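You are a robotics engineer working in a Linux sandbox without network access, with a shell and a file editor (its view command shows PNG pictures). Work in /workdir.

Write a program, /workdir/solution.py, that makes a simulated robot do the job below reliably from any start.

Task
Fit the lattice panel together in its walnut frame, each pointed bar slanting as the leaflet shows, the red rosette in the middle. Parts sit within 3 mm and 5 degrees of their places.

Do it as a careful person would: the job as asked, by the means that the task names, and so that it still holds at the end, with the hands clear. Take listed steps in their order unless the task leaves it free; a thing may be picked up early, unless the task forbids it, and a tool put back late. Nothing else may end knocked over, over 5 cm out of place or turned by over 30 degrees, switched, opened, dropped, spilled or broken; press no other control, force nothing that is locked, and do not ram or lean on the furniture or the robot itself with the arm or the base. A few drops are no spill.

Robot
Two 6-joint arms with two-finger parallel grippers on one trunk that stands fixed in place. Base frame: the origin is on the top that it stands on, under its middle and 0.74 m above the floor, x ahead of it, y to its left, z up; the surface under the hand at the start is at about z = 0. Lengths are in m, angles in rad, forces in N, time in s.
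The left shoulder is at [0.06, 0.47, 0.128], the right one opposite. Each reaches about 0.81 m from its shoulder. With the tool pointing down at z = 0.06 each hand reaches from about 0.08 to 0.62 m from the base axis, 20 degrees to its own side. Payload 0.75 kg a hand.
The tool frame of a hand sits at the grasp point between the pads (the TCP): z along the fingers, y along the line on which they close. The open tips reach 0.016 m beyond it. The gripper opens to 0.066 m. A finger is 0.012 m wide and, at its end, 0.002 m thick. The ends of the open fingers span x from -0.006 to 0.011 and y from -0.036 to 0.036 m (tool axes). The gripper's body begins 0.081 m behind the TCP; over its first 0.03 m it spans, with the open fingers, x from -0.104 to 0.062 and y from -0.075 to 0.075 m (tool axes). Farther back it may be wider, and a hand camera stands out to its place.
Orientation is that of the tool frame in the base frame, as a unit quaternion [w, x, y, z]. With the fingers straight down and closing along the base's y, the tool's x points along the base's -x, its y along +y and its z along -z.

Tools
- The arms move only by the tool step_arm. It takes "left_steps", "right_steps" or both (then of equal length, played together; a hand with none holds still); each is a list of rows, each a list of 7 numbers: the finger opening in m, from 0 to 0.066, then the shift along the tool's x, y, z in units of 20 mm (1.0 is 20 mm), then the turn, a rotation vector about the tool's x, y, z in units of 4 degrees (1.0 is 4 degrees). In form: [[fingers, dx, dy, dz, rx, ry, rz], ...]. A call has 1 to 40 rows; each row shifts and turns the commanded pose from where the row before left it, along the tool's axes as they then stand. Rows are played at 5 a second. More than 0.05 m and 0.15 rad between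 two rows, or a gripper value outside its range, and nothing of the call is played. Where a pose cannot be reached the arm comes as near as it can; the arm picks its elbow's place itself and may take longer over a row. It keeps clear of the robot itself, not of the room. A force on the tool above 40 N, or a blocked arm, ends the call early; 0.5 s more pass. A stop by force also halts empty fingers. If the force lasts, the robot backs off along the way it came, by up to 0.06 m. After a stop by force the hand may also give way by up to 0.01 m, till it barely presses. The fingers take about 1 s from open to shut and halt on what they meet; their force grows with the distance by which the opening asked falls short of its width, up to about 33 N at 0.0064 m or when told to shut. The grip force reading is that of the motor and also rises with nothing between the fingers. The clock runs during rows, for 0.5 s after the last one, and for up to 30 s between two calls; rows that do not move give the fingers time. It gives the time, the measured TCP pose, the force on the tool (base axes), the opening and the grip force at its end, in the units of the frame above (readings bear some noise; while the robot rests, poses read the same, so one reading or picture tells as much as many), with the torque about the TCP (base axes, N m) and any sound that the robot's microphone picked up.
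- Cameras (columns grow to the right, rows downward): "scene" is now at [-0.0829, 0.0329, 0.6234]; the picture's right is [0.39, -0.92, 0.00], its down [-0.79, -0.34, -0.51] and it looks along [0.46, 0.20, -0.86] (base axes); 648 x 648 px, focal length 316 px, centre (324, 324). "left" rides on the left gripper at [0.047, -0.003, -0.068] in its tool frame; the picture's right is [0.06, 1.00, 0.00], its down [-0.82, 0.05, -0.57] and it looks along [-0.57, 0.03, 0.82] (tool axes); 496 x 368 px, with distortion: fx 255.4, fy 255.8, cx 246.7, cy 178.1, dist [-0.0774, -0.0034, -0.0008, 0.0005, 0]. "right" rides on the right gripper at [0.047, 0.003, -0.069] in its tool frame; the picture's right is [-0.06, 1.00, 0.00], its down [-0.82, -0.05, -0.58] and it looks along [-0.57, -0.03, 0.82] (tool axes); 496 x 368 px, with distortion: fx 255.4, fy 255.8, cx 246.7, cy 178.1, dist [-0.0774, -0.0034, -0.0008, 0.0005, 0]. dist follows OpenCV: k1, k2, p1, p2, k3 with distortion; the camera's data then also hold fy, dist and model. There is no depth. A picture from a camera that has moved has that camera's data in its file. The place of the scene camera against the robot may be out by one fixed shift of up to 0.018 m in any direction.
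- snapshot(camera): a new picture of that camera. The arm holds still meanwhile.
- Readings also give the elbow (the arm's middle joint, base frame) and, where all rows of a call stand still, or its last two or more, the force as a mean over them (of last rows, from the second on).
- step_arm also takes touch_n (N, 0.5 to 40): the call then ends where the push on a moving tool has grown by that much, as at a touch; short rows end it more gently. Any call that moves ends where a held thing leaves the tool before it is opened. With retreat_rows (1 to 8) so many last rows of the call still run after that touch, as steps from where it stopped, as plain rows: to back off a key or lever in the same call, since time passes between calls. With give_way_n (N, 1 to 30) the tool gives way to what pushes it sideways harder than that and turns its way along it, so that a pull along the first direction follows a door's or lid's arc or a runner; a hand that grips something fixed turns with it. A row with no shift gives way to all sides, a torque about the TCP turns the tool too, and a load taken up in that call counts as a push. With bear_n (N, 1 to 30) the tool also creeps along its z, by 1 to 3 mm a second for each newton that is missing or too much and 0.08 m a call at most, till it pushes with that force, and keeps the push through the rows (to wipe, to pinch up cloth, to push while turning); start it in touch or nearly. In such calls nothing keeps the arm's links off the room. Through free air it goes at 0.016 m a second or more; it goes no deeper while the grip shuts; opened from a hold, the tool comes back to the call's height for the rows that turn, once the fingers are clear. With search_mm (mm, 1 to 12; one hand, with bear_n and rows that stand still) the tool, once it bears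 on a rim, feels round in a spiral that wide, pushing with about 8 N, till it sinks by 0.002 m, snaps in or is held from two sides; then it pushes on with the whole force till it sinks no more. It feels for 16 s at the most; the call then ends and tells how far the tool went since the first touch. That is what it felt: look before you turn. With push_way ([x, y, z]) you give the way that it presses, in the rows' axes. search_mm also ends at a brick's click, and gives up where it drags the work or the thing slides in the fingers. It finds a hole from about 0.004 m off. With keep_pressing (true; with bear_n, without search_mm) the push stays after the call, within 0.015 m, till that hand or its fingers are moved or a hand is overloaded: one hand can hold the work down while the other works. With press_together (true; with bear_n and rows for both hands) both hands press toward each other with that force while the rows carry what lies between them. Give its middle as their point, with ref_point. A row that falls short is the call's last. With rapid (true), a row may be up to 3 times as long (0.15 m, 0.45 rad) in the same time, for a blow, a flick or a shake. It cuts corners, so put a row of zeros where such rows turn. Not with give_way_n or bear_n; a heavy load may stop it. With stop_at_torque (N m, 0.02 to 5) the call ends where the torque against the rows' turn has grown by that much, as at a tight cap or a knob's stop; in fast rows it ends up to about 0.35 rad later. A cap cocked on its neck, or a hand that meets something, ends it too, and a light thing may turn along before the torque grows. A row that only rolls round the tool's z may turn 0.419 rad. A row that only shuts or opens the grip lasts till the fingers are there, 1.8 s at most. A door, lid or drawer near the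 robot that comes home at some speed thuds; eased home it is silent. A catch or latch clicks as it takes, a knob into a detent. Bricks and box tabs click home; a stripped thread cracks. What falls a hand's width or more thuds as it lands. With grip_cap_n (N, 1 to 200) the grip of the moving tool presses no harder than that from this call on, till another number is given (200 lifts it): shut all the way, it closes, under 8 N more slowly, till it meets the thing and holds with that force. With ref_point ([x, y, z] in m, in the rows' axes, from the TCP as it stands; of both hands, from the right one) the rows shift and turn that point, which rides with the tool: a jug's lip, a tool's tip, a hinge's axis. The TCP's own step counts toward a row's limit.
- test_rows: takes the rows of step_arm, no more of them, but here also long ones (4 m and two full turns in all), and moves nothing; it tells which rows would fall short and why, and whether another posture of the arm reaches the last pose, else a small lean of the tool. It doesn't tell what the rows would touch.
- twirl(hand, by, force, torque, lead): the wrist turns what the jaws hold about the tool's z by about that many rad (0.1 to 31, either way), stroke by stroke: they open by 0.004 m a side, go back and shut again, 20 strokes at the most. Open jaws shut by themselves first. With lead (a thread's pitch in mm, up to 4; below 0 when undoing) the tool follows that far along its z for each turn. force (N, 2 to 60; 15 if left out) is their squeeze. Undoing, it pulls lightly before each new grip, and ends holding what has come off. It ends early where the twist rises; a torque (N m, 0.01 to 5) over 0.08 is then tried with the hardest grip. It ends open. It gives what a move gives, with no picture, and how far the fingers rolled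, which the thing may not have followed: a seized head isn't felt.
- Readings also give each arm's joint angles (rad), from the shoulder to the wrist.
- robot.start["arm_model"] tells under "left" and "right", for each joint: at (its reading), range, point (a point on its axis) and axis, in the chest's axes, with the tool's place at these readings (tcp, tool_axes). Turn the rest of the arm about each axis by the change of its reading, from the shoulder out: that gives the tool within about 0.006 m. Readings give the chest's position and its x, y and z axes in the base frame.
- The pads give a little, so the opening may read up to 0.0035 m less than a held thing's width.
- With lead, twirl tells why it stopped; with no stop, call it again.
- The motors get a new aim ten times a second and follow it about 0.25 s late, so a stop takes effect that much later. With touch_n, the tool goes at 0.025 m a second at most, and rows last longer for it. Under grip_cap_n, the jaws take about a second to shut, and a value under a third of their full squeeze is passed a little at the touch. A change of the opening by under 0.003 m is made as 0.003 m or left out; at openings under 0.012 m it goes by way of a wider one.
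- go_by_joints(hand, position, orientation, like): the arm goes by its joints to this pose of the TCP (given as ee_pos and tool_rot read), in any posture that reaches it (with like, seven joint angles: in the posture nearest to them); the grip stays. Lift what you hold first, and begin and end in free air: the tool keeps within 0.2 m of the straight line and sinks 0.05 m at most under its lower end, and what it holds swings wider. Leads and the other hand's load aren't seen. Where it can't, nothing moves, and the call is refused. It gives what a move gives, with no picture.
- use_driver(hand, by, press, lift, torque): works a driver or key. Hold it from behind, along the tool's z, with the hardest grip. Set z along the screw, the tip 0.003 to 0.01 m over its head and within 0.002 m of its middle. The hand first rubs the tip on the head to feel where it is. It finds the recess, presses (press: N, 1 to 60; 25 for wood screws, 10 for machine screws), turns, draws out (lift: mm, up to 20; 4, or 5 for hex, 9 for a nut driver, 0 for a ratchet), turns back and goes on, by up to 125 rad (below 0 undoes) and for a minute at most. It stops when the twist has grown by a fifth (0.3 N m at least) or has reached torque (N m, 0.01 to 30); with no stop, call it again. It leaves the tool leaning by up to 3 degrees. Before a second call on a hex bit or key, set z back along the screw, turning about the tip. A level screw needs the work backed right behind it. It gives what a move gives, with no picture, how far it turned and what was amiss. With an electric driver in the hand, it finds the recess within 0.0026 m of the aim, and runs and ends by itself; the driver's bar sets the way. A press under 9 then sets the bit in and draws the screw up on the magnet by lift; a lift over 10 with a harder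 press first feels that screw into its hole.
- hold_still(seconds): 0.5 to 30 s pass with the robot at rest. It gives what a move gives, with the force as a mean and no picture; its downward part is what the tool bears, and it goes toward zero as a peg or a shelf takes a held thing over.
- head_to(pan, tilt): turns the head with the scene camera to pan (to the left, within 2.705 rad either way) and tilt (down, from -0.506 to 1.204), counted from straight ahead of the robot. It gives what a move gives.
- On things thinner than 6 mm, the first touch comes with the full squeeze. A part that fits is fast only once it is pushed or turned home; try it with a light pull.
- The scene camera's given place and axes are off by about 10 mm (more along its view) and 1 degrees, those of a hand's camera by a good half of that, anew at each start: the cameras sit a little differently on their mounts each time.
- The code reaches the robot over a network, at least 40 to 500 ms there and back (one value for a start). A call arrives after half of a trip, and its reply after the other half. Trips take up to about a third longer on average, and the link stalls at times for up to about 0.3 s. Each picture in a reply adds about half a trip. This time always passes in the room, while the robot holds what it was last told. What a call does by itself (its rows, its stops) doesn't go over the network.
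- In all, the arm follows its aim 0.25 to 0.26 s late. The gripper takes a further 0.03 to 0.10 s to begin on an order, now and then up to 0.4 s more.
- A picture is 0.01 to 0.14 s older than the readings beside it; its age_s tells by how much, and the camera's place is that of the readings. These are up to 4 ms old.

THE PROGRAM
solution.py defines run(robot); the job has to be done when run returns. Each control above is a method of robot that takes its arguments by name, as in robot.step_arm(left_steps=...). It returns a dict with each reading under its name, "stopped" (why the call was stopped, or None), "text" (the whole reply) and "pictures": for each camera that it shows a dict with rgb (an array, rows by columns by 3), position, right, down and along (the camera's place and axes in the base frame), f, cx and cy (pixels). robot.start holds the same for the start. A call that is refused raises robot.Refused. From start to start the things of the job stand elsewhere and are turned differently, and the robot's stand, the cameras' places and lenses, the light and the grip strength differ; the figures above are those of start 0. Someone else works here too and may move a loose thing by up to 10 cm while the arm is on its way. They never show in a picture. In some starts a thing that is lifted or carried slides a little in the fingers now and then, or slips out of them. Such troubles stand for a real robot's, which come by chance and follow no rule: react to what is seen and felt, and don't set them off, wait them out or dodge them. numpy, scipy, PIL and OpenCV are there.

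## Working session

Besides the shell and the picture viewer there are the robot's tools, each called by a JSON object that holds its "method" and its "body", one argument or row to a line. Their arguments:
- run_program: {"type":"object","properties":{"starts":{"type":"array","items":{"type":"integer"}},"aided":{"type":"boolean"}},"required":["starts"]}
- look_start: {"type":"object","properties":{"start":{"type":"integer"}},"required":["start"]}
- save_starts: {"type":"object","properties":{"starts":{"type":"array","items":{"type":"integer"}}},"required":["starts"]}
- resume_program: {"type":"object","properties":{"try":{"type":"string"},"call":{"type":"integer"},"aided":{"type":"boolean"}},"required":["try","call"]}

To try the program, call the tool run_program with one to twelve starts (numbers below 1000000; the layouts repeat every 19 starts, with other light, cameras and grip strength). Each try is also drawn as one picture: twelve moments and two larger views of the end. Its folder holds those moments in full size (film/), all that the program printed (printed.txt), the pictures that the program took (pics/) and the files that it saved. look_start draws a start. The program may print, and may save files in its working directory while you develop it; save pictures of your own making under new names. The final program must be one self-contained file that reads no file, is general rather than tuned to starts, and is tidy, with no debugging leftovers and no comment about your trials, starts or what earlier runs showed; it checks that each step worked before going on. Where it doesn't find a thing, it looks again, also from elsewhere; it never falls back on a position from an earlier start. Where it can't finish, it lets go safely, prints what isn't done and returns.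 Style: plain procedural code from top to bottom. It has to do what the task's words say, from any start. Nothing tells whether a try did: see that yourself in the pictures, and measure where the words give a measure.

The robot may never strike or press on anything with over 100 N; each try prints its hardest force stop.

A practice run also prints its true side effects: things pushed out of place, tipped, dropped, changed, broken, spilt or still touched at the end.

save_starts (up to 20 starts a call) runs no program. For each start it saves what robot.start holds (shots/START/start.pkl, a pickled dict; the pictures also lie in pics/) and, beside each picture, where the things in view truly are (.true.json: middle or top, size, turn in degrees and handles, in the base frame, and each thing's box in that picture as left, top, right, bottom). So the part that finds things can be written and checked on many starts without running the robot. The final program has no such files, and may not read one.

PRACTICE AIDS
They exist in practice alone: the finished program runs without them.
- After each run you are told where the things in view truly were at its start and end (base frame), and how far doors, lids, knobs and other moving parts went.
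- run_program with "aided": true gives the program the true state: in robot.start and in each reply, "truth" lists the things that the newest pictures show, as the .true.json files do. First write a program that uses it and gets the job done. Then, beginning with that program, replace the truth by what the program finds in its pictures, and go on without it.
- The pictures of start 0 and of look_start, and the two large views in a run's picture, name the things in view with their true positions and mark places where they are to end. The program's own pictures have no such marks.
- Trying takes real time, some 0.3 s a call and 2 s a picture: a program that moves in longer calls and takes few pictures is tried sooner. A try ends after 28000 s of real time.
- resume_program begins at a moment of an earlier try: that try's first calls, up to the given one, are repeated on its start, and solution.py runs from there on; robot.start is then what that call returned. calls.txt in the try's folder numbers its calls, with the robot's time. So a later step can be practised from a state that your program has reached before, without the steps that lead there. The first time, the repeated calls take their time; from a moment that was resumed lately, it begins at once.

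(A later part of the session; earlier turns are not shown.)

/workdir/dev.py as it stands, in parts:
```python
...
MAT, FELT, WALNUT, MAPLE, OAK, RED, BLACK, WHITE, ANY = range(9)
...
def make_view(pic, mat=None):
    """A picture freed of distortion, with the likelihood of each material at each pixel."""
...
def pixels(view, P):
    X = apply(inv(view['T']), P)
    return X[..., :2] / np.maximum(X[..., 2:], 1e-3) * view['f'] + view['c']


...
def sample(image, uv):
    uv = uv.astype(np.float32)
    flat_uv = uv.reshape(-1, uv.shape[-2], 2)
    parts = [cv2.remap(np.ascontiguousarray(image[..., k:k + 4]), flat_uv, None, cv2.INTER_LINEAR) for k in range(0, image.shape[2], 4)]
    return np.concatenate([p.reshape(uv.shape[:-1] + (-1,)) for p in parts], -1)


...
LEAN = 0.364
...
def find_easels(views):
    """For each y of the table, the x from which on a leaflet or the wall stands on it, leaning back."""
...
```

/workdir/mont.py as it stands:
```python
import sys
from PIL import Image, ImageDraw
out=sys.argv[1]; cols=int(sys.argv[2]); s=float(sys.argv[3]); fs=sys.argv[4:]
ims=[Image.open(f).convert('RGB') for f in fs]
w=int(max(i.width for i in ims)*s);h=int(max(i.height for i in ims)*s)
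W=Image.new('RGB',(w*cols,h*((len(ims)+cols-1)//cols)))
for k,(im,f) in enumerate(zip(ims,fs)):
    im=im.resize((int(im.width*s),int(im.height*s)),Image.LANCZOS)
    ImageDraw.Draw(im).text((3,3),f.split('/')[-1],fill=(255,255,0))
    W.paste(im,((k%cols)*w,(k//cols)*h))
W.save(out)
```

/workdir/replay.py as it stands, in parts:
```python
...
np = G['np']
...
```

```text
 546   after 0.87/45 0.85/19 0.00/0 0.97/9 0.97/25 0.93/36 0.93/19 0.88/14 0.93/10 0.93/16 0.00/0 0.00/0 0.00/0 drift [ 3.3 -5.1]
 546 move bar [  83. -111.] -> [64. 64.] right pitch 0 cost 3.8 direct inf
 552 locate bar [ 0.3  0.5 -0.   0.   0.  -1.6] support 0.84 met 25
 553 locate bar [ 0.1  0.1 -0.   0.   0.   0.2] support 0.86 met 27
 555 at grasp [-0.7  0.1 -0.4  0.  -0.1  0.1] [0.3, 1.3, 2.9]
 556 width 6.8
 558 held slid [ 0.7 -0.7 -1.3  0.9 -0.1 -0.6] 0.93 0.93 22 width 6.8
 558 SET DOWN False
 571 move bar [204.2 -26.1] -> [64. 64.] left pitch 12 cost 1.3 direct 1.3
 584 locate bar [ 1.1 -1.   0.   0.   0.   0. ] support 0.95 met 30
 586 locate bar [ 0.1  0.3 -0.   0.   0.   0.2] support 0.96 met 44
 589 at grasp [ 0.9 -0.6 -0.4 -0.5 -0.2  0. ] [-3.4, 10.3, -0.2]
 590 width 6.8
 591 held slid [ 1.4 -0.3 -0.4  0.5  0.1  0.6] 0.84 0.84 32 width 6.8
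 597    feet [-3.4  2.3 41.5] [-2.8  2.6 51.6] slid [ 0.   0.2  0.  -0.   0.4 -0. ] 0.91 0.91 35 frame [ 0.2 -0.3 -1.3  0.2] 0.85 215 n 140 true [-2.1  2.1 46.7] tilt 7
 597   hover
 599    feet [-3.9 -0.1 23.2] [-3.3 -0.5 32.8] slid [ 0.  0.  0.  0.  0. -0.] 0.88 0.88 34 frame [-0.2  0.1 -0.   0.1] 0.92 170 n 141 true [-2.8 -0.  27.7] tilt 7
 599   lead
 602    feet [-3.2 -0.1 10.2] [-2.6 -0.7 19.6] slid [ 0.1  0.1  0.   0.  -0.2 -0. ] 0.90 0.90 34 frame [ 0.2  0.2 -0.2 -0. ] 0.93 132 n 142 true [-2.1 -0.7 14.7] tilt 7
 602   home
 603    feet [-0.1  0.2 11.6] [ 0.7 -0.6 22.8] slid [ 0.1  0.   0.   0.   0.1 -0. ] 0.88 0.88 29 frame [-0.2  0.1 -0.1 -0.2] 0.89 133 n 143 true [ 0.7 -0.7 16.7] tilt 8
 603   trail
 609    feet [1.1 0.1 7.9] [ 1.1 -0.1  7.8] slid [ 0.1 -0.1  0.   0.   0.1 -0. ] 0.85 0.85 25 frame [ 0.4 -0.1  0.5  0.1] 0.86 103 n 144 true [0.  0.  7.7] tilt 1
 609   down
 610    feet [-0.5  0.9  3.6] [-0.5  0.4  3.8] slid [-0.1  0.   0.  -0.  -0.1  0. ] 0.91 0.91 27 frame [-0.2 -0.3  0.1 -0.1] 0.86 98 n 145 true [-0.7  0.7  3.7] tilt 0
 610   back [ 3.4 -5.5]
 612    feet [ 0.8 -0.   4.8] [ 0.8 -0.2  5.7] slid [ 0.1 -0.  -0.  -0.  -0.  -0. ] 0.87 0.87 24 frame [ 2.6 -4.7 -0.3  0.5] 0.87 107 n 146 true [ 0.  -0.   5.7] tilt 0
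 614   release [0.1 0.1]
 618   after 0.98/49 0.81/24 0.61/10 0.96/28 0.81/9 0.71/41 0.93/17 0.93/18 0.91/3 0.91/6 0.98/15 0.00/0 0.88/2 0.00/0 drift [ 2.7 -4.7]
 618 done [1, 1, 1, 1, 1, 1, 1, 1, 1, 1, 1, 1, 1]

start 107: the program ran to its end; ended at 73 s after 46 calls; force stops 0; side effects: none; picture: runs/014_start107/film.png
truly, at the start (base frame, m): walnut lattice frame middle [0.33, 0.15, 0.011], turned -90.0 degrees; notched maple strip middle [0.383, 0.314, 0.009], turned 5.0 degrees; notched maple strip middle [0.252, 0.391, 0.009], turned -1.0 degrees; notched maple strip middle [0.338, 0.279, 0.009], turned 0.0 degrees; notched maple strip middle [0.283, 0.454, 0.009], turned 4.0 degrees; pointed oak bar middle [0.168, 0.168, 0.009], turned -159.0 degrees; pointed oak bar middle [0.141, 0.082, 0.009], turned -127.0 degrees; pointed oak bar middle [0.19, -0.1, 0.009], turned -88.0 degrees; pointed oak bar middle [0.06, -0.077, 0.009], turned -152.0 degrees; pointed oak bar middle [0.366, -0.151, 0.009], turned 67.0 degrees; pointed oak bar middle [0.47, -0.131, 0.009], turned -34.0 degrees; pointed oak bar middle [0.306, -0.02, 0.009], turned -9.0 degrees; pointed oak bar middle [0.433, -0.009, 0.009], turned -43.0 degrees; red rosette middle [0.503, 0.486, 0.013], turned 129.0 degrees; leaflet middle [0.606, 0.15, 0.133], turned -89.0 degrees; red caul middle [0.305, -0.315, 0.015], turned -90.0 degrees
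truly, at the end (base frame, m): walnut lattice frame middle [0.33, 0.15, 0.011], turned -90.0 degrees; notched maple strip middle [0.383, 0.314, 0.009], turned 5.0 degrees; notched maple strip middle [0.252, 0.391, 0.009], turned -1.0 degrees; notched maple strip middle [0.338, 0.279, 0.009], turned 0.0 degrees; notched maple strip middle [0.283, 0.454, 0.009], turned 4.0 degrees; pointed oak bar middle [0.168, 0.168, 0.009], turned -159.0 degrees; pointed oak bar middle [0.141, 0.082, 0.009], turned -127.0 degrees; pointed oak bar middle [0.19, -0.1, 0.009], turned -88.0 degrees; pointed oak bar middle [0.06, -0.077, 0.009], turned -152.0 degrees; pointed oak bar middle [0.366, -0.151, 0.009], turned 67.0 degrees; pointed oak bar middle [0.47, -0.131, 0.009], turned -34.0 degrees; pointed oak bar middle [0.306, -0.02, 0.009], turned -9.0 degrees; pointed oak bar middle [0.433, -0.009, 0.009], turned -43.0 degrees; red rosette middle [0.503, 0.486, 0.013], turned 129.0 degrees; checkered strip middle [0.3, -0.488, 0.009], turned -90.0 degrees; checkered strip middle [0.306, -0.43, 0.009], turned 90.0 degrees
  15 adjust [1, 0] worst 0.7 0.1
  18 adjust [2, 0] worst 0.6 0.3
  20 adjust [3, 0] worst 1.8 0.4
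  24 adjust [4, 0] worst 1.8 0.5
  27 adjust [5, 0] worst 1.8 0.6
  29 adjust [6, 0] worst 1.8 1.4
  34 adjust [7, 0] worst 1.8 1.4
  41 adjust [7, 1] worst 2.0 1.4
  44 adjust [7, 2] worst 2.4 1.4
  46 adjust [7, 3] worst 2.4 1.4
  48 adjust [7, 4] worst 2.4 1.5
  51 adjust [7, 5] worst 2.4 1.5
  52 adjust [7, 6] worst 2.4 1.7
  55 adjust [7, 7] worst 2.4 1.7
  65 shifts [array([ 0.2,  0.1, -0.1, -0. , -0. ,  0. ]), array([ 0.3,  0.1, -0.3,  0.2, -0. ,  0.1]), array([ 0.3,  0.2, -0.4,  0.1, -0. ,  0.1])]
  65 slants 0 [0.] ['strip', 'strip', 'strip', 'strip', 'bar', 'bar', 'bar', 'bar', 'bar', 'bar', 'bar', 'bar', 'rosette']
  65 done []

start 108: the program ran to its end; ended at 637 s after 475 calls; force stops 0; side effects: none; picture: runs/014_start108/film.png
truly, at the start (base frame, m): walnut lattice frame middle [0.341, 0.041, 0.011], turned 1.0 degrees; notched maple strip middle [0.291, 0.185, 0.009], turned 179.0 degrees; notched maple strip middle [0.268, 0.299, 0.009], turned -6.0 degrees; notched maple strip middle [0.253, 0.233, 0.009], turned 7.0 degrees; notched maple strip middle [0.288, 0.372, 0.009], turned 2.0 degrees; pointed oak bar middle [0.101, 0.043, 0.009], turned 2.0 degrees; pointed oak bar middle [0.192, 0.031, 0.009], turned 73.0 degrees; pointed oak bar middle [0.416, -0.126, 0.009], turned -51.0 degrees; pointed oak bar middle [0.356, -0.293, 0.009], turned 131.0 degrees; pointed oak bar middle [0.446, -0.21, 0.009], turned -140.0 degrees; pointed oak bar middle [0.154, -0.171, 0.009], turned -103.0 degrees; pointed oak bar middle [0.266, -0.33, 0.009], turned -19.0 degrees; pointed oak bar middle [0.228, -0.208, 0.009], turned 150.0 degrees; red rosette middle [0.383, 0.431, 0.013], turned -108.0 degrees; leaflet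 middle [0.599, 0.116, 0.133], turned -84.0 degrees; red caul middle [0.305, -0.415, 0.015], turned -90.0 degrees
truly, at the end (base frame, m): 
slid [ 0.2 -0.  -0.  -0.  -0.1 -0. ] 0.88 0.88 25 frame [ 0.1  0.   0.3 -0. ] 0.84 167 n 149 true [-2.3  0.9 13.7] tilt 7
 576   home
 577    feet [0.7 0.4 7.3] [ 1.3  0.6 17.2] slid [ 2.  -0.2  1.   0.  -0.6 -0.1] 0.82 0.88 23 frame [-0.1 -0.3  0.2  0.2] 0.82 158 n 150 true [ 1.3  1.5 11.7] tilt 8
 577   trail
 583    feet [1.8 0.5 6.9] [1.8 0.1 7.2] slid [-0.1  0.   0.1  0.   0.2  0. ] 0.86 0.86 23 frame [ 0.2  0.  -0.2 -0. ] 0.83 154 n 151 true [-0.2  0.1  6.7] tilt 1
 583   down
 585    feet [ 0.7 -0.2  2.4] [ 0.7 -0.1  2.2] slid [-0.   0.  -0.  -0.   0.  -0.1] 0.88 0.88 20 frame [-0.  -0.   0.2 -0. ] 0.83 147 n 152 true [-1.6  0.2  1.7] tilt 1
 586   release [0.9 0.8]
 590   after 0.88/63 0.87/26 0.99/23 0.86/15 0.00/0 0.86/30 0.93/24 0.00/0 0.98/16 0.00/0 0.94/23 0.00/0 0.00/0 drift [4.8 1.3]
 590 move bar [95. 42.] -> [64. 64.] left pitch 23 cost 5.3 direct 5.3
 602 locate bar [ 2.   0.9 -0.1  0.   0.   2. ] support 0.97 met 38
 603 locate bar [ 0.1  0.2 -0.1  0.   0.   0. ] support 0.93 met 39
 606 at grasp [-1.6 -0.1 -0.5 -0.1  0.3 -0.2] [0.7, -1.0, -4.3]
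 607 width 7.0
 608 held slid [-1.8  0.2 -3.1 -0.2 -1.5  0.3] 0.93 0.93 37 width 7.0
 614    feet [-2.3  1.6 38.7] [-1.6  2.1 49.1] slid [-0.3  0.1 -0.4 -0.1  1.5 -0.3] 0.85 0.93 36 frame [-0.9  0.9 -0.8  0.1] 0.91 225 n 157 true [-1.   2.1 42.7] tilt 7
 614   hover
 616    feet [-3.2 -0.  24.4] [-2.8 -0.2 32.2] slid [ 0.3  0.   0.   0.1 -1.5 -0.2] 0.87 0.93 37 frame [ 0.1 -0.2  0.3 -0.1] 0.88 190 n 158 true [-2.4  0.7 27.7] tilt 6
 616   lead
 618    feet [-4.1  0.7 10.7] [-3.6  0.6 19.9] slid [ 0.1 -0.  -0.   0.   0.1 -0. ] 0.91 0.91 33 frame [-0.1 -0.2 -0.1  0. ] 0.85 189 n 159 true [-3.1  1.5 14.7] tilt 7
 618   home
 620    feet [ 0.1 -0.9 10.5] [ 0.8 -1.2 21.1] slid [ 0.3  0.  -0.1 -0.   0.3  0. ] 0.91 0.91 30 frame [ 0.3  0.1 -0.2 -0. ] 0.85 199 n 160 true [ 0.3 -0.8 14.7] tilt 8
 620   trail
 625    feet [1.8 0.  9.6] [1.8 0.3 8.4] slid [ 0.2  0.   0.5 -0.  -0.8 -0.1] 0.85 0.92 29 frame [-0.  -0.   0.1  0.1] 0.81 151 n 161 true [ 1.1 -0.1  7.7] tilt 1
 625   down
 627    feet [0.2 0.2 4.4] [0.2 0.6 4.3] slid [-0.1 -0.   0.  -0.   0.2 -0. ] 0.87 0.87 27 frame [-0.1  0.2 -0.3  0.1] 0.82 139 n 162 true [-0.3 -0.   3.7] tilt 1
 628   release [1.4 1.1]
 632   after 0.77/47 0.94/28 0.40/4 0.93/30 0.76/8 0.83/49 0.94/19 0.92/20 0.90/3 0.60/1 0.95/18 0.00/0 0.00/0 0.00/0 drift [3.7 2.2]
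 632 done [1, 1, 1, 1, 1, 1, 1, 1, 1, 1, 1, 1, 1]

start 109: the program ran to its end; ended at 612 s after 463 calls; force stops 0; side effects: none; picture: runs/014_start109/film.png
truly, at the start (base frame, m): walnut lattice frame middle [0.343, 0.061, 0.011], turned -84.0 degrees; notched maple strip middle [0.302, 0.205, 0.009], turned -2.0 degrees; notched maple strip middle [0.307, 0.288, 0.009], turned 2.0 degrees; notched maple strip middle [0.351, 0.24, 0.009], turned -176.0 degrees; notched maple strip middle [0.312, 0.343, 0.009], turned -10.0 degrees; pointed oak bar middle [0.135, -0.111, 0.009], turned 156.0 degrees; pointed oak bar middle [0.335, -0.214, 0.009], turned -90.0 degrees; pointed oak bar middle [0.263, -0.31, 0.009], turned 172.0 degrees; pointed oak bar middle [0.204, -0.178, 0.009], turned 0.0 degrees; pointed oak bar middle [0.165, -0.007, 0.009], turned 56.0 degrees; pointed oak bar middle [0.4, -0.145, 0.009], turned 0.0 degrees; pointed oak bar middle [0.214, -0.245, 0.009], turned 67.0 degrees; pointed oak bar middle [0.447, -0.263, 0.009], turned -175.0 degrees; red rosette middle [0.366, 0.431, 0.013], turned 156.0 degrees; leaflet middle [0.585, -0.024, 0.133], turned -94.0 degrees; red caul middle [0.305, -0.415, 0.015], turned -90.0 degrees
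truly, at the end (base frame, m): 
[-0.8  0.4 12.7] [-0.7  0.1 14.3] slid [-0.   0.   0.1 -0.   0.2 -0. ] 0.85 0.85 25 frame [ 0.5 -0.6  0.3 -0.3] 0.87 124 n 149 true [-0.3 -0.5 12.7] tilt 2
 562   home
 565    feet [-1.  -2.1 13.3] [-0.4 -2.6 22.2] slid [ 0.  -0.  -0.  -0.  -0.1  0. ] 0.86 0.86 25 frame [ 0.3 -0.3 -0.5 -0.1] 0.82 133 n 150 true [ 0.2 -2.6 16.7] tilt 8
 565   trail
 572    feet [-0.5  0.5 11.8] [-0.5  0.1 14. ] slid [ 0.   0.   0.1 -0.   1.3  0. ] 0.84 0.84 25 frame [ 0.8 -0.7  0.3 -0.1] 0.86 122 n 151 true [-0.3 -0.5 11.7] tilt 3
 572   home
 575    feet [-0.9 -1.7 13.6] [-0.3 -2.4 22.9] slid [ 0. -0. -0.  0. -0.  0.] 0.87 0.87 25 frame [ 0.3 -0.5  0.  -0.1] 0.84 133 n 152 true [-0.4 -1.9 17.7] tilt 8
 575   trail
 583    feet [-1.1 -0.2 13.3] [-1.1 -0.4 14.5] slid [-0.1 -0.   0.1 -0.   0.7 -0. ] 0.83 0.83 24 frame [ 1.  -0.3  0.  -0.1] 0.86 130 n 153 true [-1.7 -0.3 12.7] tilt 2
 583   RETRY
 585    feet [-3.1 -0.1 40.1] [-3.1 -0.6 41.7] slid [ 0.  -0.  -0.  -0.  -0.1  0. ] 0.81 0.81 24 frame [-0.  -0.1  0.   0. ] 0.93 175 n 154 true [-3.8 -0.7 40.7] tilt 2
 585   hover
 587    feet [-5.7 -1.5 24.6] [-5.1 -1.6 34.5] slid [ 0.  -0.  -0.  -0.   0.1  0. ] 0.88 0.88 26 frame [ 0.1  0.3 -0.   0. ] 0.91 158 n 155 true [-4.8 -2.7 28.7] tilt 9
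 588    feet [-2.5 -1.2 23.4] [-1.9 -1.4 32.9] slid [ 0. -0. -0. -0.  0.  0.] 0.89 0.89 25 frame [ 0.1 -0.1 -0.1 -0. ] 0.92 157 n 156 true [-1.8 -1.7 27.7] tilt 8
 588   lead
 590    feet [-3.1  0.5  9.6] [-2.6  0.1 18.5] slid [-0.   0.   0.  -0.  -0.1 -0. ] 0.90 0.90 26 frame [ 0.  -0.1  0.1 -0.1] 0.87 118 n 157 true [-3.1 -0.1 12.7] tilt 8
 590   home
 591    feet [-1.1 -0.7 11.6] [-0.3 -0.9 22.7] slid [ 0.  -0.  -0.   0.   0.1 -0. ] 0.87 0.87 25 frame [-0.4 -0.5  0.1  0. ] 0.82 131 n 158 true [-0.3 -0.5 16.7] tilt 9
 591   trail
 597    feet [0.7 0.2 5.6] [ 0.7 -0.4  7.9] slid [-0.1  0.  -0.  -0.   1.5 -0. ] 0.82 0.88 20 frame [ 0.6 -0.5  0.2 -0.5] 0.81 105 n 159 true [0.5 0.2 6.7] tilt 3
 597   down
 599    feet [0.2 0.8 2.1] [0.2 0.9 2. ] slid [-0.1 -0.   0.  -0.  -0.4  0. ] 0.84 0.84 22 frame [ 0.2 -0.3  0.4  0.1] 0.78 92 n 160 true [-0.1  1.   1.7] tilt 1
 599   back [ 9.2 -2.2]
 600 NO PANEL 0.55 65*
 600 NOT SEEN slid [ 0.4  0.   0.  -0.   0.5 -0. ] 0.78 0.78 21
 602   release [0.8 1. ]
 607   after 0.97/72 0.89/16 0.94/5 0.98/14 0.92/23 0.72/14 0.99/20 0.87/17 0.97/20 0.00/0 0.96/25 0.00/0 0.00/0 0.00/0 drift [ 5.5 -0.1]
 607 done [1, 1, 1, 1, 1, 1, 1, 1, 1, 1, 1, 1, 1]

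start 110: the program ran to its end; ended at 680 s after 449 calls; force stops 0; side effects: none; picture: runs/014_start110/film.png
truly, at the start (base frame, m): walnut lattice frame middle [0.359, 0.156, 0.011], turned -81.0 degrees; notched maple strip middle [0.107, 0.151, 0.009], turned -121.0 degrees; notched maple strip middle [0.36, 0.356, 0.009], turned 9.0 degrees; notched maple strip middle [0.35, 0.307, 0.009], turned 4.0 degrees; notched maple strip middle [0.366, 0.434, 0.009], turned 1.0 degrees; pointed oak bar middle [0.372, -0.027, 0.009], turned 171.0 degrees; pointed oak bar middle [0.372, -0.306, 0.009], turned 25.0 degrees; pointed oak bar middle [0.483, -0.143, 0.009], turned 141.0 degrees; pointed oak bar middle [0.271, -0.17, 0.009], turned -127.0 degrees; pointed oak bar middle [0.102, 0.006, 0.009], turned 146.0 degrees; pointed oak bar middle [0.086, -0.133, 0.009], turned 163.0 degrees; pointed oak bar middle [0.198, 0.053, 0.009], turned -110.0 degrees; pointed oak bar middle [0.256, -0.245, 0.009], turned 7.0 degrees; red rosette middle [0.217, 0.463, 0.013], turned -85.0 degrees; leaflet middle [0.607, 0.13, 0.133], turned -93.0 degrees; red caul middle [0.305, -0.365, 0.015], turned -90.0 degrees
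truly, at the end (base frame, m): 
  0.2  0. ] 0.92 0.92 23 frame [0.1 0.3 0.5 0.1] 0.88 101 n 132 true [ 0.8  0.3 10.7] tilt 1
 594   down
 596    feet [ 0.8 -0.7  5.1] [ 0.8 -0.5  4.8] slid [-0. -0.  0. -0.  0.  0.] 0.95 0.95 24 frame [ 0.2  0.1  0.  -0.1] 0.91 111 n 133 true [-0.  -0.3  5.7] tilt 2
 598   release [2.3 1.9]
 601   after 0.93/59 0.95/22 0.94/43 0.91/20 0.96/12 0.93/42 0.00/0 0.97/9 0.95/15 0.98/18 0.00/0 0.98/22 0.93/17 drift [-4.2  0.8]
 601 move bar [ 377. -306.] -> [64.  0.] right pitch 0 cost 1.2 direct inf
 610 locate bar [-0.7 -1.4 -0.1  0.   0.   1.1] support 0.93 met 21
 611 locate bar [ 0.3  0.2 -0.   0.   0.   0.2] support 0.94 met 22
 613 at grasp [-0.5 -1.   0.   0.2 -0.  -0.3] [0.5, 0.3, 1.7]
 614 width 6.8
 616 held slid [-0.4  0.3 -0.7  0.  -0.   0.1] 0.93 0.93 22 width 6.8
 616 SET DOWN False
 631 move bar [205.9 -25.6] -> [64.  0.] left pitch 0 cost 1.2 direct 1.2
 643 locate bar [ 2.7 -0.  -0.1  0.   0.  -0.4] support 0.95 met 27
 644 locate bar [ 0.6  0.1 -0.   0.   0.   0.3] support 0.96 met 23
 647 at grasp [-0.  -0.1  0.3 -0.1 -0.1  0. ] [0.3, -1.8, 2.3]
 648 width 6.8
 649 held slid [-0.4  0.2 -0.1  0.4 -0.2  0.1] 0.92 0.92 28 width 6.8
 656    feet [-2.   2.4 43.5] [-1.5  2.5 52.7] slid [ 0.1  0.   0.1 -0.  -0.1 -0. ] 0.92 0.92 27 frame [ 0.6 -0.1 -0.3  0. ] 0.92 219 n 141 true [-0.2  2.3 48.7] tilt 7
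 656   hover
 658    feet [-2.6  0.3 23. ] [-2.  -0.2 32.6] slid [ 0.1  0.   0.1 -0.   0.2 -0. ] 0.89 0.89 28 frame [-0.   0.1 -0.1 -0.1] 0.89 190 n 142 true [-1.2  0.4 27.7] tilt 7
 658   lead
 660    feet [-3.   0.5 10.2] [-2.6  0.2 18.8] slid [-0.1  0.   0.1  0.  -0.2 -0. ] 0.90 0.90 28 frame [-0.  -0.4 -0.3  0.1] 0.88 162 n 143 true [-1.2  0.4 14.7] tilt 7
 660   home
 662    feet [-0.8  0.1 12.1] [ 0.1 -0.1 23.4] slid [ 0.3  0.   0.1  0.   0.2 -0. ] 0.91 0.91 28 frame [-0.  -0.1 -0.2  0. ] 0.85 160 n 144 true [ 1.6 -0.1 17.7] tilt 9
 662   trail
 668    feet [0.3 0.8 8.6] [0.3 0.9 9.2] slid [ 0.1 -0.   0.  -0.   0.3  0. ] 0.91 0.91 27 frame [ 0.3 -0.  -0.7  0.1] 0.89 164 n 145 true [-0.4  0.9  8.7] tilt 1
 668   down
 670    feet [-0.1  0.5  3.9] [-0.1  0.4  3.6] slid [ 0. -0.  0.  0. -0.  0.] 0.93 0.93 27 frame [ 0.1  0.  -0.2 -0. ] 0.87 145 n 146 true [-0.4  0.9  2.7] tilt 1
 671   release [0.8 0.5]
 675   after 0.98/83 0.90/20 0.94/15 0.98/13 0.89/22 0.61/21 0.95/22 0.96/27 0.98/19 0.00/0 0.88/25 0.00/0 0.00/0 0.00/0 drift [-3.3  0. ]
 675 done [1, 1, 1, 1, 1, 1, 1, 1, 1, 1, 1, 1, 1]

start 111: the program ran to its end; ended at 942 s after 687 calls; force stops 0; side effects: none; picture: runs/014_start111/film.png
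truly, at the start (base frame, m): walnut lattice frame middle [0.365, 0.039, 0.011], turned 170.0 degrees; notched maple strip middle [0.302, 0.202, 0.009], turned 8.0 degrees; notched maple strip middle [0.458, 0.288, 0.009], turned 16.0 degrees; notched maple strip middle [0.368, 0.399, 0.009], turned -3.0 degrees; notched maple strip middle [0.337, 0.344, 0.009], turned -3.0 degrees; pointed oak bar middle [0.139, -0.258, 0.009], turned 43.0 degrees; pointed oak bar middle [0.424, -0.317, 0.009], turned -121.0 degrees; pointed oak bar middle [0.186, 0.028, 0.009], turned -108.0 degrees; pointed oak bar middle [0.297, -0.214, 0.009], turned 6.0 degrees; pointed oak bar middle [0.247, -0.165, 0.009], turned 177.0 degrees; pointed oak bar middle [0.359, -0.156, 0.009], turned -140.0 degrees; pointed oak bar middle [0.127, -0.024, 0.009], turned 55.0 degrees; pointed oak bar middle [0.317, -0.281, 0.009], turned 34.0 degrees; red rosette middle [0.167, 0.333, 0.013], turned 64.0 degrees; red caul middle [0.305, -0.415, 0.015], turned -90.0 degrees; leaflet middle [0.607, 0.026, 0.133], turned -90.0 degrees
truly, at the end (base frame, m): 
.9] slid [-0.2 -0.   0.   0.  -0.2 -0. ] 0.85 0.85 26 frame [-0.5  0.1 -0.3  0. ] 0.88 133 n 252 true [1.5 0.2 5.7] tilt 1
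 887   down
 888    feet [1.9 0.1 1.8] [1.9 0.1 1.6] slid [-0.  -0.  -0.  -0.  -0.1 -0. ] 0.80 0.80 20 frame [-0.1  0.1 -0.1 -0. ] 0.82 111 n 253 true [1.5 0.2 0.7] tilt 1
 890   release [0.9 1.2]
 894   after 0.99/70 0.91/22 0.00/0 0.98/18 0.93/21 0.73/19 0.87/20 0.94/16 0.99/20 0.99/24 0.00/0 0.00/0 0.00/0 drift [ 0.7 -0.5]
 894 move bar [ 422. -315.] -> [ 0. 64.] right pitch 33 cost 5.2 direct 5.2
 901 locate bar [ 0.1 -0.4  0.   0.   0.  -0.6] support 0.89 met 29
 903 locate bar [ 0.1 -0.3 -0.   0.   0.  -0.1] support 0.96 met 38
 906 at grasp [ 0.5 -0.5  1.5 -0.1  0.1  0. ] [0.7, 0.6, 1.7]
 907 width 6.7
 908 held slid [-0.8  0.3  2.9 -0.4  1.   0.5] 0.91 0.91 36 width 6.7
 914    feet [  1.4 -10.5  41.4] [  2.1 -10.6  52.1] slid [ 0.3  0.  -0.1 -0.   0.1  0.1] 0.88 0.88 34 frame [ 0.2 -0.8 -1.1  0. ] 0.89 189 n 258 true [  4.3 -11.5  46.7] tilt 7
 914   hover
 915    feet [-4.4  2.3 20.6] [-3.9  2.2 29.8] slid [ 0.1 -0.1  0.1 -0.   0.1  0. ] 0.87 0.87 34 frame [-0.1 -0.2 -0.1  0. ] 0.86 176 n 259 true [-2.3  1.7 25.7] tilt 6
 916    feet [-3.4  1.3 19.2] [-2.8  1.8 28.4] slid [ 0.1 -0.1  0.  -0.  -0.1  0. ] 0.82 0.82 31 frame [-0.4  0.2  0.3 -0. ] 0.84 171 n 260 true [-0.7  0.5 23.7] tilt 6
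 918    feet [-2.3  1.  22.9] [-1.8  1.4 31.9] slid [ 0.   0.   0.1 -0.   0.1  0. ] 0.87 0.87 32 frame [ 0.2  0.  -0.  -0. ] 0.88 179 n 261 true [-0.7  0.5 27.7] tilt 6
 918   lead
 920    feet [-3.5  0.3 12.7] [-3.   0.4 22.2] slid [ 0.2 -0.  -0.  -0.  -0.2  0. ] 0.92 0.92 29 frame [ 0.4 -0.1 -0.   0. ] 0.83 167 n 262 true [-1.3 -0.3 17.7] tilt 7
 920   home
 922    feet [-0.5  0.3 13.9] [ 0.   0.4 23.2] slid [ 0.1 -0.   0.  -0.  -0.   0. ] 0.89 0.89 28 frame [-0.4 -0.3  0.1  0.1] 0.85 167 n 263 true [ 1.5  0.2 18.7] tilt 6
 922   trail
 928    feet [0.4 0.2 9.9] [ 0.4 -0.2 10.2] slid [ 0.1  0.  -0.  -0.   0.   0. ] 0.89 0.89 26 frame [ 0.1  0.2 -0.4 -0.1] 0.86 159 n 264 true [ 0.9 -0.6 10.7] tilt 0
 928   down
 929    feet [-0.8 -0.4  7.7] [-0.8 -0.9  8.4] slid [-0.1  0.   0.1 -0.   0.2  0. ] 0.95 0.95 27 frame [0.1 0.1 0.3 0. ] 0.84 149 n 265 true [-0.5 -0.9  8.7] tilt 0
 931   release [2.1 2.3]
 935   after 0.86/57 0.94/27 0.99/20 0.89/18 0.57/1 0.85/27 0.97/19 0.91/24 0.00/0 0.95/20 0.00/0 0.95/23 0.00/0 0.00/0 drift [ 0.8 -1.1]
 935 done [1, 1, 1, 1, 1, 1, 1, 1, 1, 1, 1, 1, 1]
```

```bash
cd /workdir; for s in 100 101 102 103 104 106 108 109 110 111; do f=runs/014_start$s/printed.txt; echo $s retry $(grep -c RETRY $f) again $(grep -c 'lead again' $f) lost $(grep -c LOST $f) notheld $(grep -c 'NOT HELD' $f) notseen $(grep -c 'NOT SEEN' $f) setdown $(grep -c 'SET DOWN' $f) moved $(grep -c 'FRAME MOVED' $f) survey $(grep -c survey $f) stop $(grep -c 'STOP\| note ' $f) back $(grep -c ' back' $f); done; grep -h 'STOP\| note \|LOST\|NOT \|FRAME MOVED\|NO PANEL\|CRASH' runs/014*/printed.txt | cut -c1-250; ls runs/014_start102 | head -70 | tr '\n' ' '
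```

```text
100 retry 1 again 1 lost 0 notheld 0 notseen 0 setdown 0 moved 0 survey 0 stop 0 back 1
101 retry 6 again 4 lost 0 notheld 0 notseen 0 setdown 0 moved 0 survey 0 stop 0 back 2
102 retry 0 again 0 lost 0 notheld 0 notseen 0 setdown 0 moved 0 survey 3 stop 0 back 0
103 retry 3 again 1 lost 0 notheld 0 notseen 0 setdown 0 moved 0 survey 3 stop 0 back 0
104 retry 1 again 2 lost 1 notheld 0 notseen 0 setdown 1 moved 0 survey 1 stop 1 back 7
106 retry 0 again 1 lost 0 notheld 0 notseen 0 setdown 1 moved 0 survey 0 stop 0 back 2
108 retry 1 again 3 lost 0 notheld 0 notseen 0 setdown 0 moved 0 survey 0 stop 0 back 0
109 retry 2 again 0 lost 0 notheld 0 notseen 1 setdown 0 moved 0 survey 0 stop 0 back 2
110 retry 0 again 1 lost 0 notheld 0 notseen 0 setdown 2 moved 0 survey 0 stop 0 back 1
111 retry 14 again 4 lost 0 notheld 0 notseen 0 setdown 1 moved 0 survey 0 stop 0 back 0
  t=257 STOP stopped in row 1 (left hand): the held thing left the tool; the commanded pose is now the measured one ['stopped in row 1 (left hand): the held thing left the tool; the commanded pose is now the measured one']
 257 LOST 0.0
 600 NO PANEL 0.55 65*
 600 NOT SEEN slid [ 0.4  0.   0.  -0.   0.5 -0. ] 0.78 0.78 21
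calls.txt d001_locate.jpg d002_locate.jpg d003_locate.jpg d004_held.jpg d005_watch.jpg d006_watch.jpg d007_watch.jpg d008_watch.jpg d009_watch.jpg d010_watch.jpg d011_after.jpg d012_locate.jpg d013_locate.jpg d014_held.jpg d015_watch.jpg d016_watch.jpg d017_watch.jpg d018_watch.jpg d019_watch.jpg d020_watch.jpg d021_after.jpg d022_locate.jpg d023_locate.jpg d024_held.jpg d025_watch.jpg d026_watch.jpg d027_watch.jpg d028_watch.jpg d029_watch.jpg d030_watch.jpg d031_watch.jpg d032_after.jpg d033_locate.jpg d034_locate.jpg d035_held.jpg d036_watch.jpg d037_watch.jpg d038_watch.jpg d039_watch.jpg d040_watch.jpg d041_watch.jpg d042_watch.jpg d043_after.jpg d044_locate.jpg d045_notfound.jpg d046_locate.jpg d047_notfound.jpg d048_locate.jpg d049_notfound.jpg d050_locate.jpg d051_notfound.jpg film film.png log.pkl pics printed.txt solution.py 
```

View /workdir/runs/014_start100/film.png

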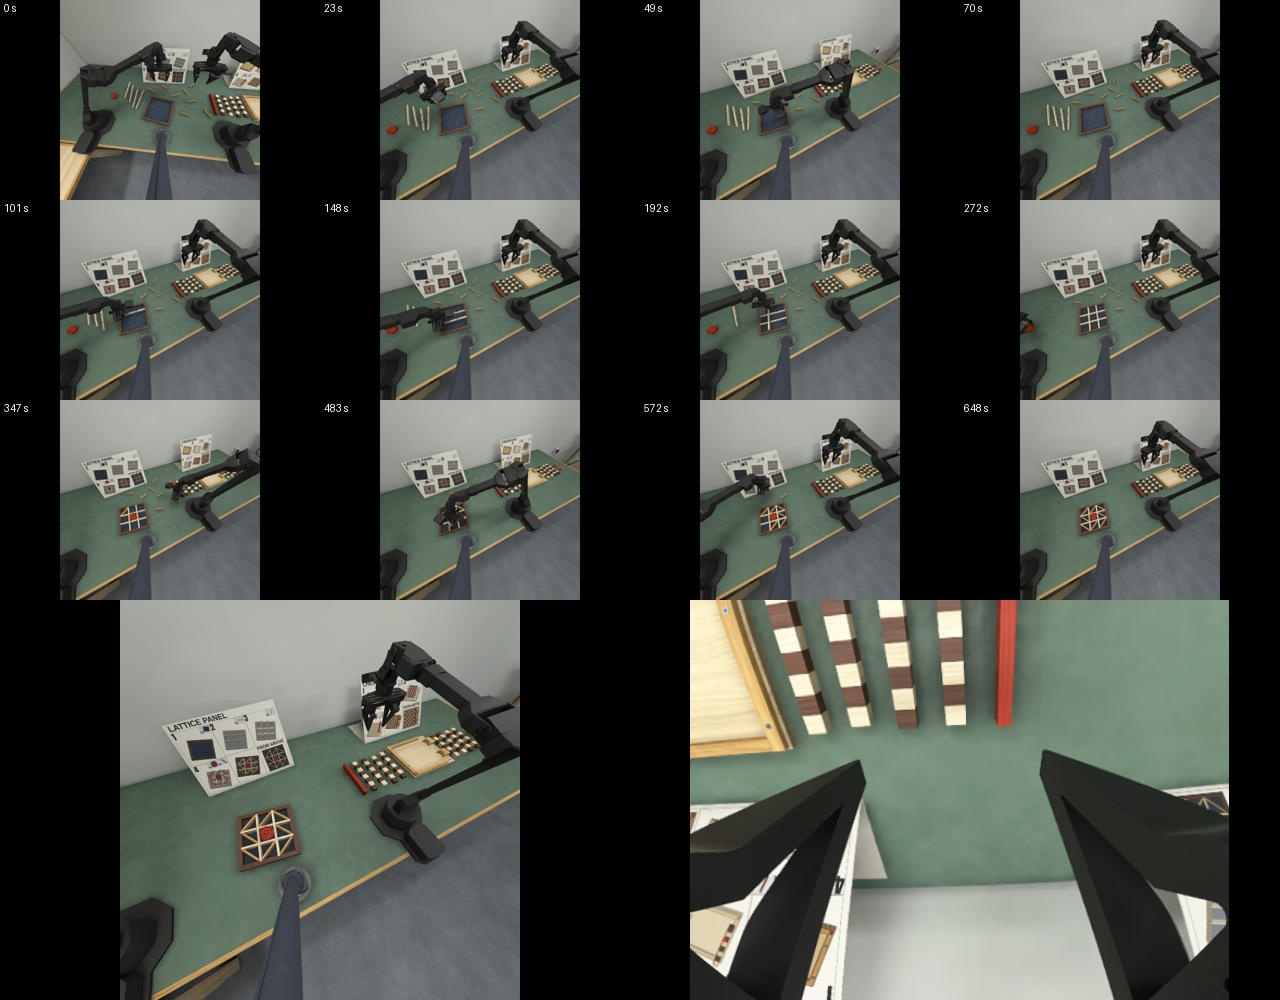

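```bash
cd /workdir; python3 mont.py v/m.png 2 0.8 runs/014_start102/d044_locate.jpg $(ls runs/014_start103/d*_locate.jpg | tail -1); grep -n -B12 -A14 'LOST' runs/014_start104/printed.txt | cut -c1-200; ls runs/014_start105/pics | tr '\n' ' '
```

```text
108- 236    feet [ 0.1 -0.2  5.5] [0.1 0.4 5.8] slid [ 0.   0.1  0.3 -0.   0.2 -0.1] 0.92 0.92 27 frame [0.  0.2 0.1 0. ] 0.88 82 n 52 true [ 0.6 -0.   5.7] tilt 180
109- 237   release [3.4 4. ]
110- 241   after 0.97/141 0.99/36 0.97/52 0.95/18 drift [4.6 0.8]
111- 241 move upper [314.5 213.5] -> [  0. -32.] left pitch 0 cost 0.8 direct inf
112- 245 locate strip [-6.  -2.5 -0.   0.   0.  -1. ] support 0.96 met 49
113- 245 notch 0.00 0.51 [180]
114- 247 locate upper [0.5 0.3 0.  0.  0.  0.1] support 0.90 met 27
115- 249 at grasp [ 0.3 -0.3  0.9 -0.1 -0.1 -0.1] [0.9, -0.5, 2.2]
116- 250 width 6.7
117- 252 held slid [-0.  -1.4  1.9 -0.1  0.8  0.6] 0.74 0.74 23 width 6.7
118- 252 SET DOWN False
119-  t=257 STOP stopped in row 1 (left hand): the held thing left the tool; the commanded pose is now the measured one ['stopped in row 1 (left hand): the held thing left the tool; the commanded pose
120: 257 LOST 0.0
121- 267 survey [218.3 -55.7] ['strip', 'bar', 'bar', 'bar', 'bar', 'bar', 'bar', 'bar', 'bar', 'rosette']
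122- 267 move upper [383.5  51.5] -> [  0. -32.] right pitch 12 cost 1.3 direct 1.3
123- 276 locate strip [-0.6  0.5 -0.2  0.   0.  -0.1] support 0.96 met 48
124- 276 notch 0.00 0.81 [180]
125- 278 locate upper [-0.5 -0.5  0.1  0.   0.  -0. ] support 0.99 met 31
126- 281 at grasp [ 0.6  0.9 -0.1 -0.  -0.2  0.1] [-6.0, -8.8, -0.3]
127- 282 width 6.7
128- 283 held slid [-0.4 -1.2 -1.1 -0.3  0.3  0.5] 0.99 0.99 32 width 6.7
129- 288    feet [-1.   0.8 40.6] [-0.6  8.3 49.8] slid [ 0.  -0.1 -0.   0.  -0.1  0.1] 0.90 0.90 28 frame [-2.4 -1.4 -0.6  2. ] 0.91 124 n 61 true [ 0.5  4.  44.7] tilt 178
130- 288   hover
131- 290    feet [-2.3  2.6 23.7] [-2.   2.5 34.6] slid [ 0.  -0.1  0.   0.  -0.   0.1] 0.89 0.89 28 frame [ 0.2 -0.   0.1  0. ] 0.90 107 n 62 true [-0.5  2.  28.7] tilt 177
132- 291    feet [-3.6  0.1 21.8] [-3.2 -1.  34.1] slid [ 0. -0.  0.  0. -0.  0.] 0.89 0.89 27 frame [-0.2 -0.2  0.  -0. ] 0.89 102 n 63 true [-2.6 -1.  27.7] tilt 177
133- 292    feet [-2.5  1.5 24.6] [-2.1  1.3 36.5] slid [ 0.  -0.   0.1  0.   0.   0. ] 0.90 0.90 28 frame [ 0.2  0.1 -0.1  0. ] 0.90 110 n 64 true [-0.5  1.  30.7] tilt 177
134- 293    feet [-1.2  0.6 23. ] [-0.9  0.5 33.9] slid [ 0.  -0.  -0.  -0.  -0.1  0. ] 0.89 0.89 27 frame [-0.3  0.  -0.1  0. ] 0.87 102 n 65 true [ 0.4 -0.  28.7] tilt 177
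000_left.json 000_left.png 000_right.json 000_right.png 000_scene.json 000_scene.png 005_scene.json 005_scene.png 007_scene.json 007_scene.png 009_scene.json 009_scene.png 011_left.json 011_left.png 014_left.json 014_left.png 016_left.json 016_left.png 019_left.json 019_left.png 021_left.json 021_left.png 023_left.json 023_left.png 026_left.json 026_left.png 030_right.json 030_right.png 032_right.json 032_right.png 034_right.json 034_right.png 037_right.json 037_right.png 039_right.json 039_right.png 041_right.json 041_right.png 044_right.json 044_right.png 048_scene.json 048_scene.png 050_scene.json 050_scene.png 052_scene.json 052_scene.png 
```

View /workdir/v/m.png

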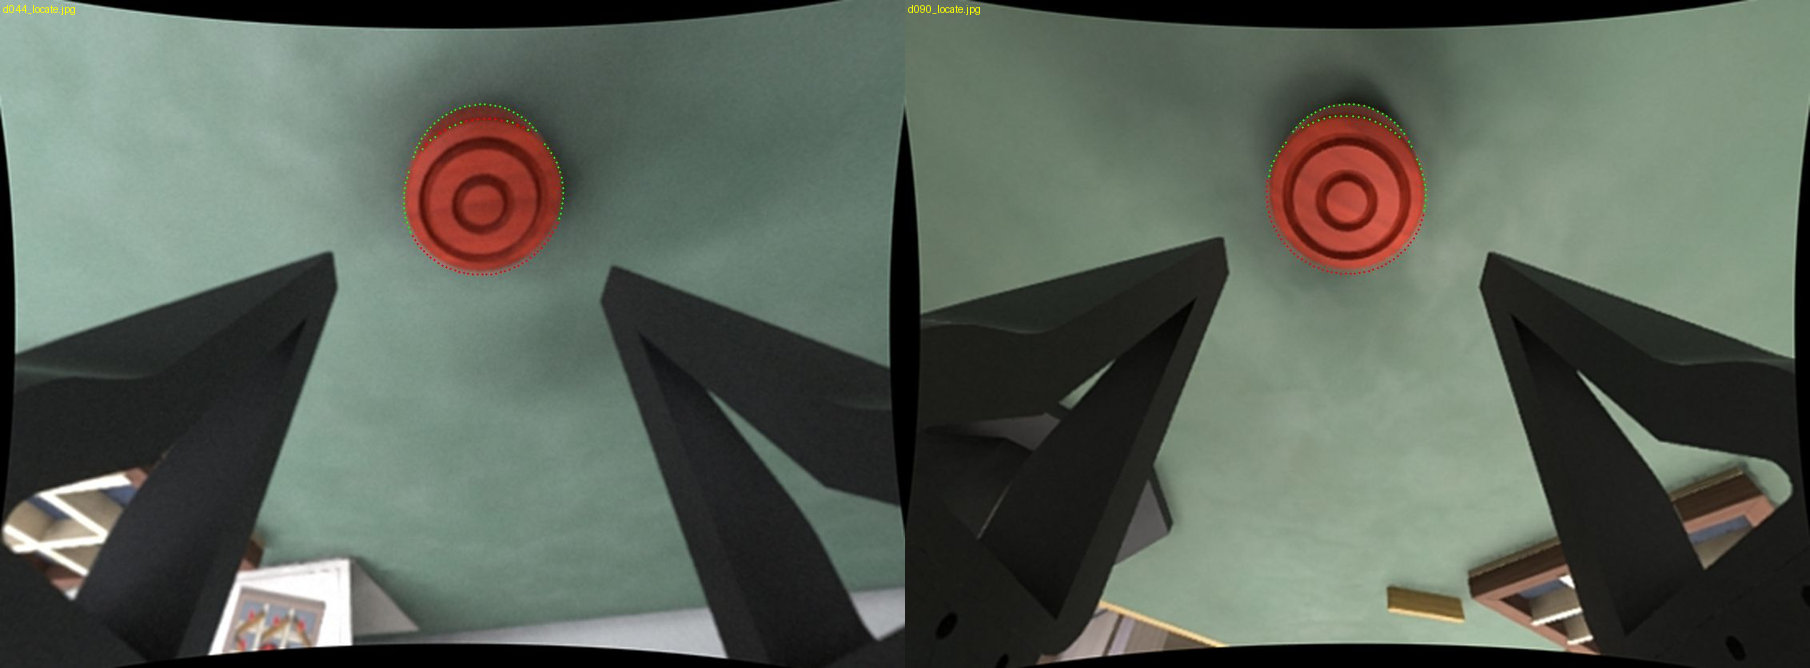

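```bash
cd /workdir; (for s in 102 103 111 101 ; do python3 replay.py runs/014_start$s old/sol014.py; done > rp1.out 2>&1 &) ; (for s in 104 100 108 109; do python3 replay.py runs/014_start$s old/sol014.py; done > rp2.out 2>&1 &); python3 - <<'EOF'
import cv2,numpy as np
ims=[cv2.imread('/workdir/runs/014_start%d/pics/050_scene.png'%s) for s in (105,107)]
cv2.imwrite('/workdir/v/m.png',np.hstack([cv2.resize(i[40:340,130:430],None,fx=3,fy=3,interpolation=cv2.INTER_CUBIC) for i in ims]))
EOF
```

```text
(no output)
```

View /workdir/v/m.png

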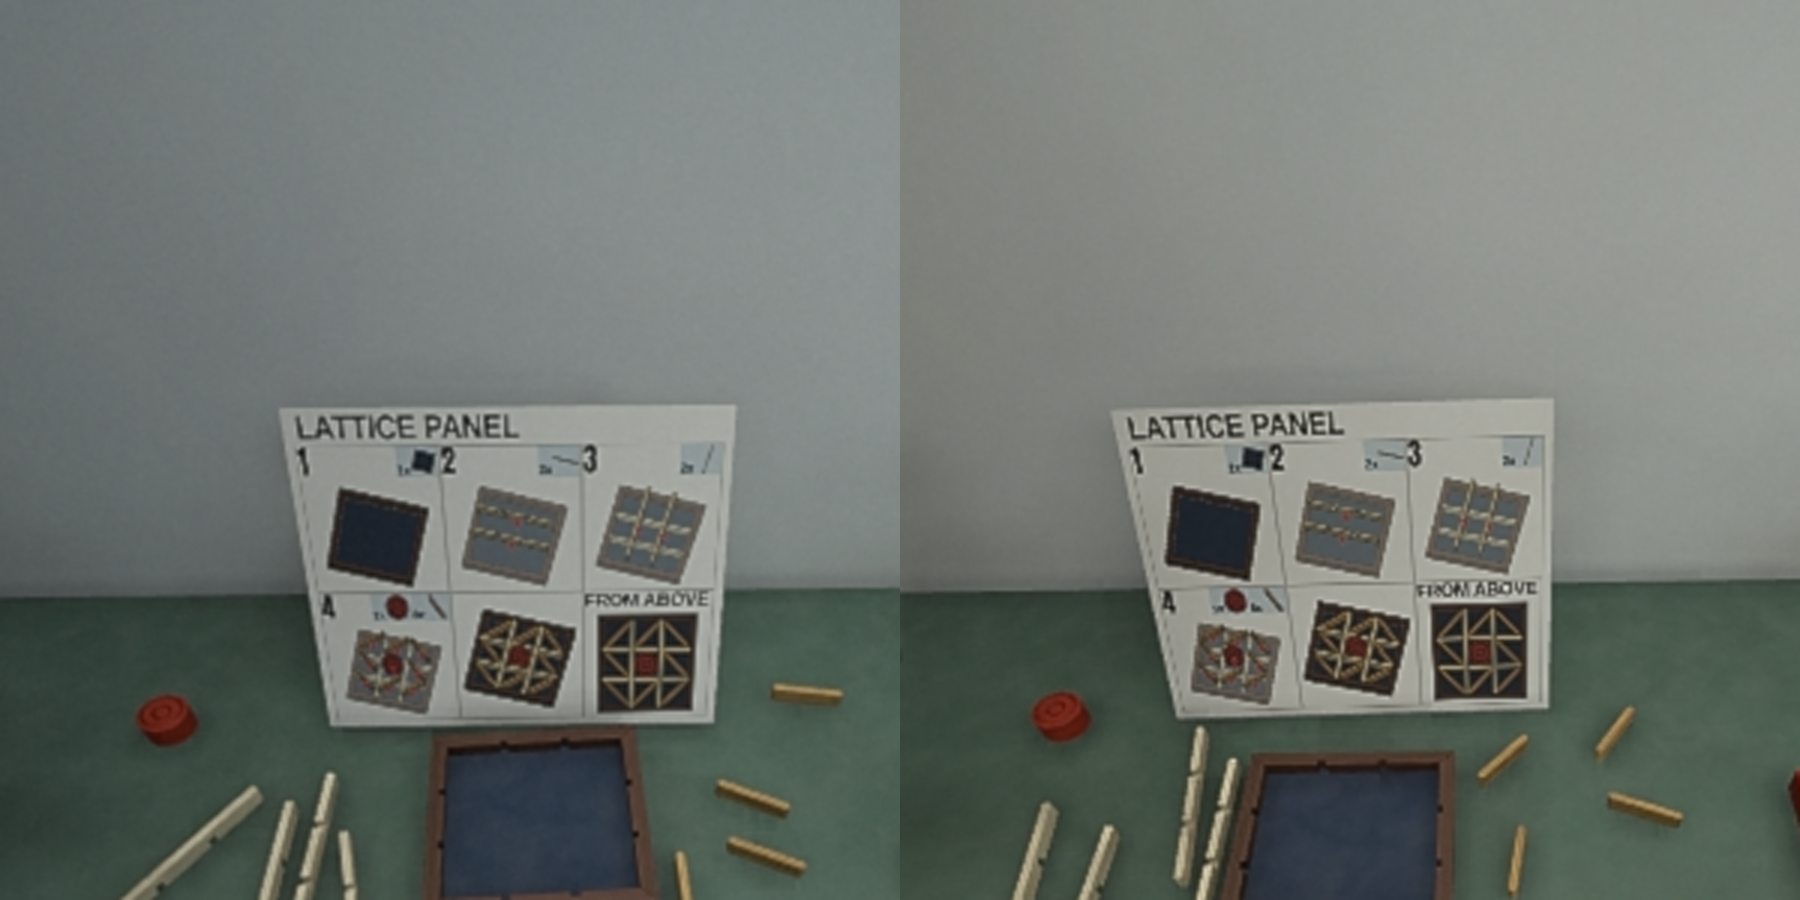

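```bash
cd /workdir; cat > t27.py <<'EOF'
import pickle,sys,os,json
exec(open('dev.py').read())
def load(p):
    d=json.load(open(p[:-4]+'.json')); d['rgb']=cv2.imread(p)[...,::-1].copy(); return d
if __name__=='__main__':
  rows=[]
  for s in (105,107):
    views=[make_view(load('runs/014_start%d/pics/%03d_scene.png'%(s,k))) for k in (48,50,52)]
    easels=find_easels(views); view=views[1]
    ys, zs = np.arange(0.7, -0.5, -0.001), np.arange(0.2, -0.02, -0.001)
    foot = np.interp(ys, easels['y'], cv2.medianBlur(easels['x'].astype(np.float32)[None], 5)[0])
    uv = pixels(view, np.stack(np.broadcast_arrays(foot + LEAN * zs[:, None], ys, zs[:, None]), -1))
    likely = sample(view['likely'], uv)
    dark = (likely[..., [WALNUT, FELT, OAK, RED]].sum(-1) > 0.5).astype(np.uint8)
    rows+= [sample(view['rgb'],uv).astype(np.uint8), np.dstack([dark*255,(likely[...,BLACK]>0.5)*255,(likely[...,RED]>0.5)*255]).astype(np.uint8)]
    print(easels['x'][::10]*1e3)
  cv2.imwrite('v/m.png',np.vstack(rows)[...,::-1])
EOF
python3 t27.py
```

```text
[506. 506. 506. 506. 506. 690. 690. 690. 690. 690. 690. 690. 690. 690. 690. 690. 610. 494. 494. 494. 494. 490. 490. 486. 490. 490. 490. 490. 578. 678. 690. 690. 690. 690. 690. 690. 690.
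 690. 690. 690. 690.]
[522. 522. 522. 518. 518. 518. 518. 690. 690. 690. 690. 690. 690. 690. 690. 690. 690. 690. 638. 510. 510. 506. 506. 506. 502. 502. 502. 498. 498. 546. 646. 690. 690. 690. 690. 690. 690.
 690. 690. 690. 690.]
```

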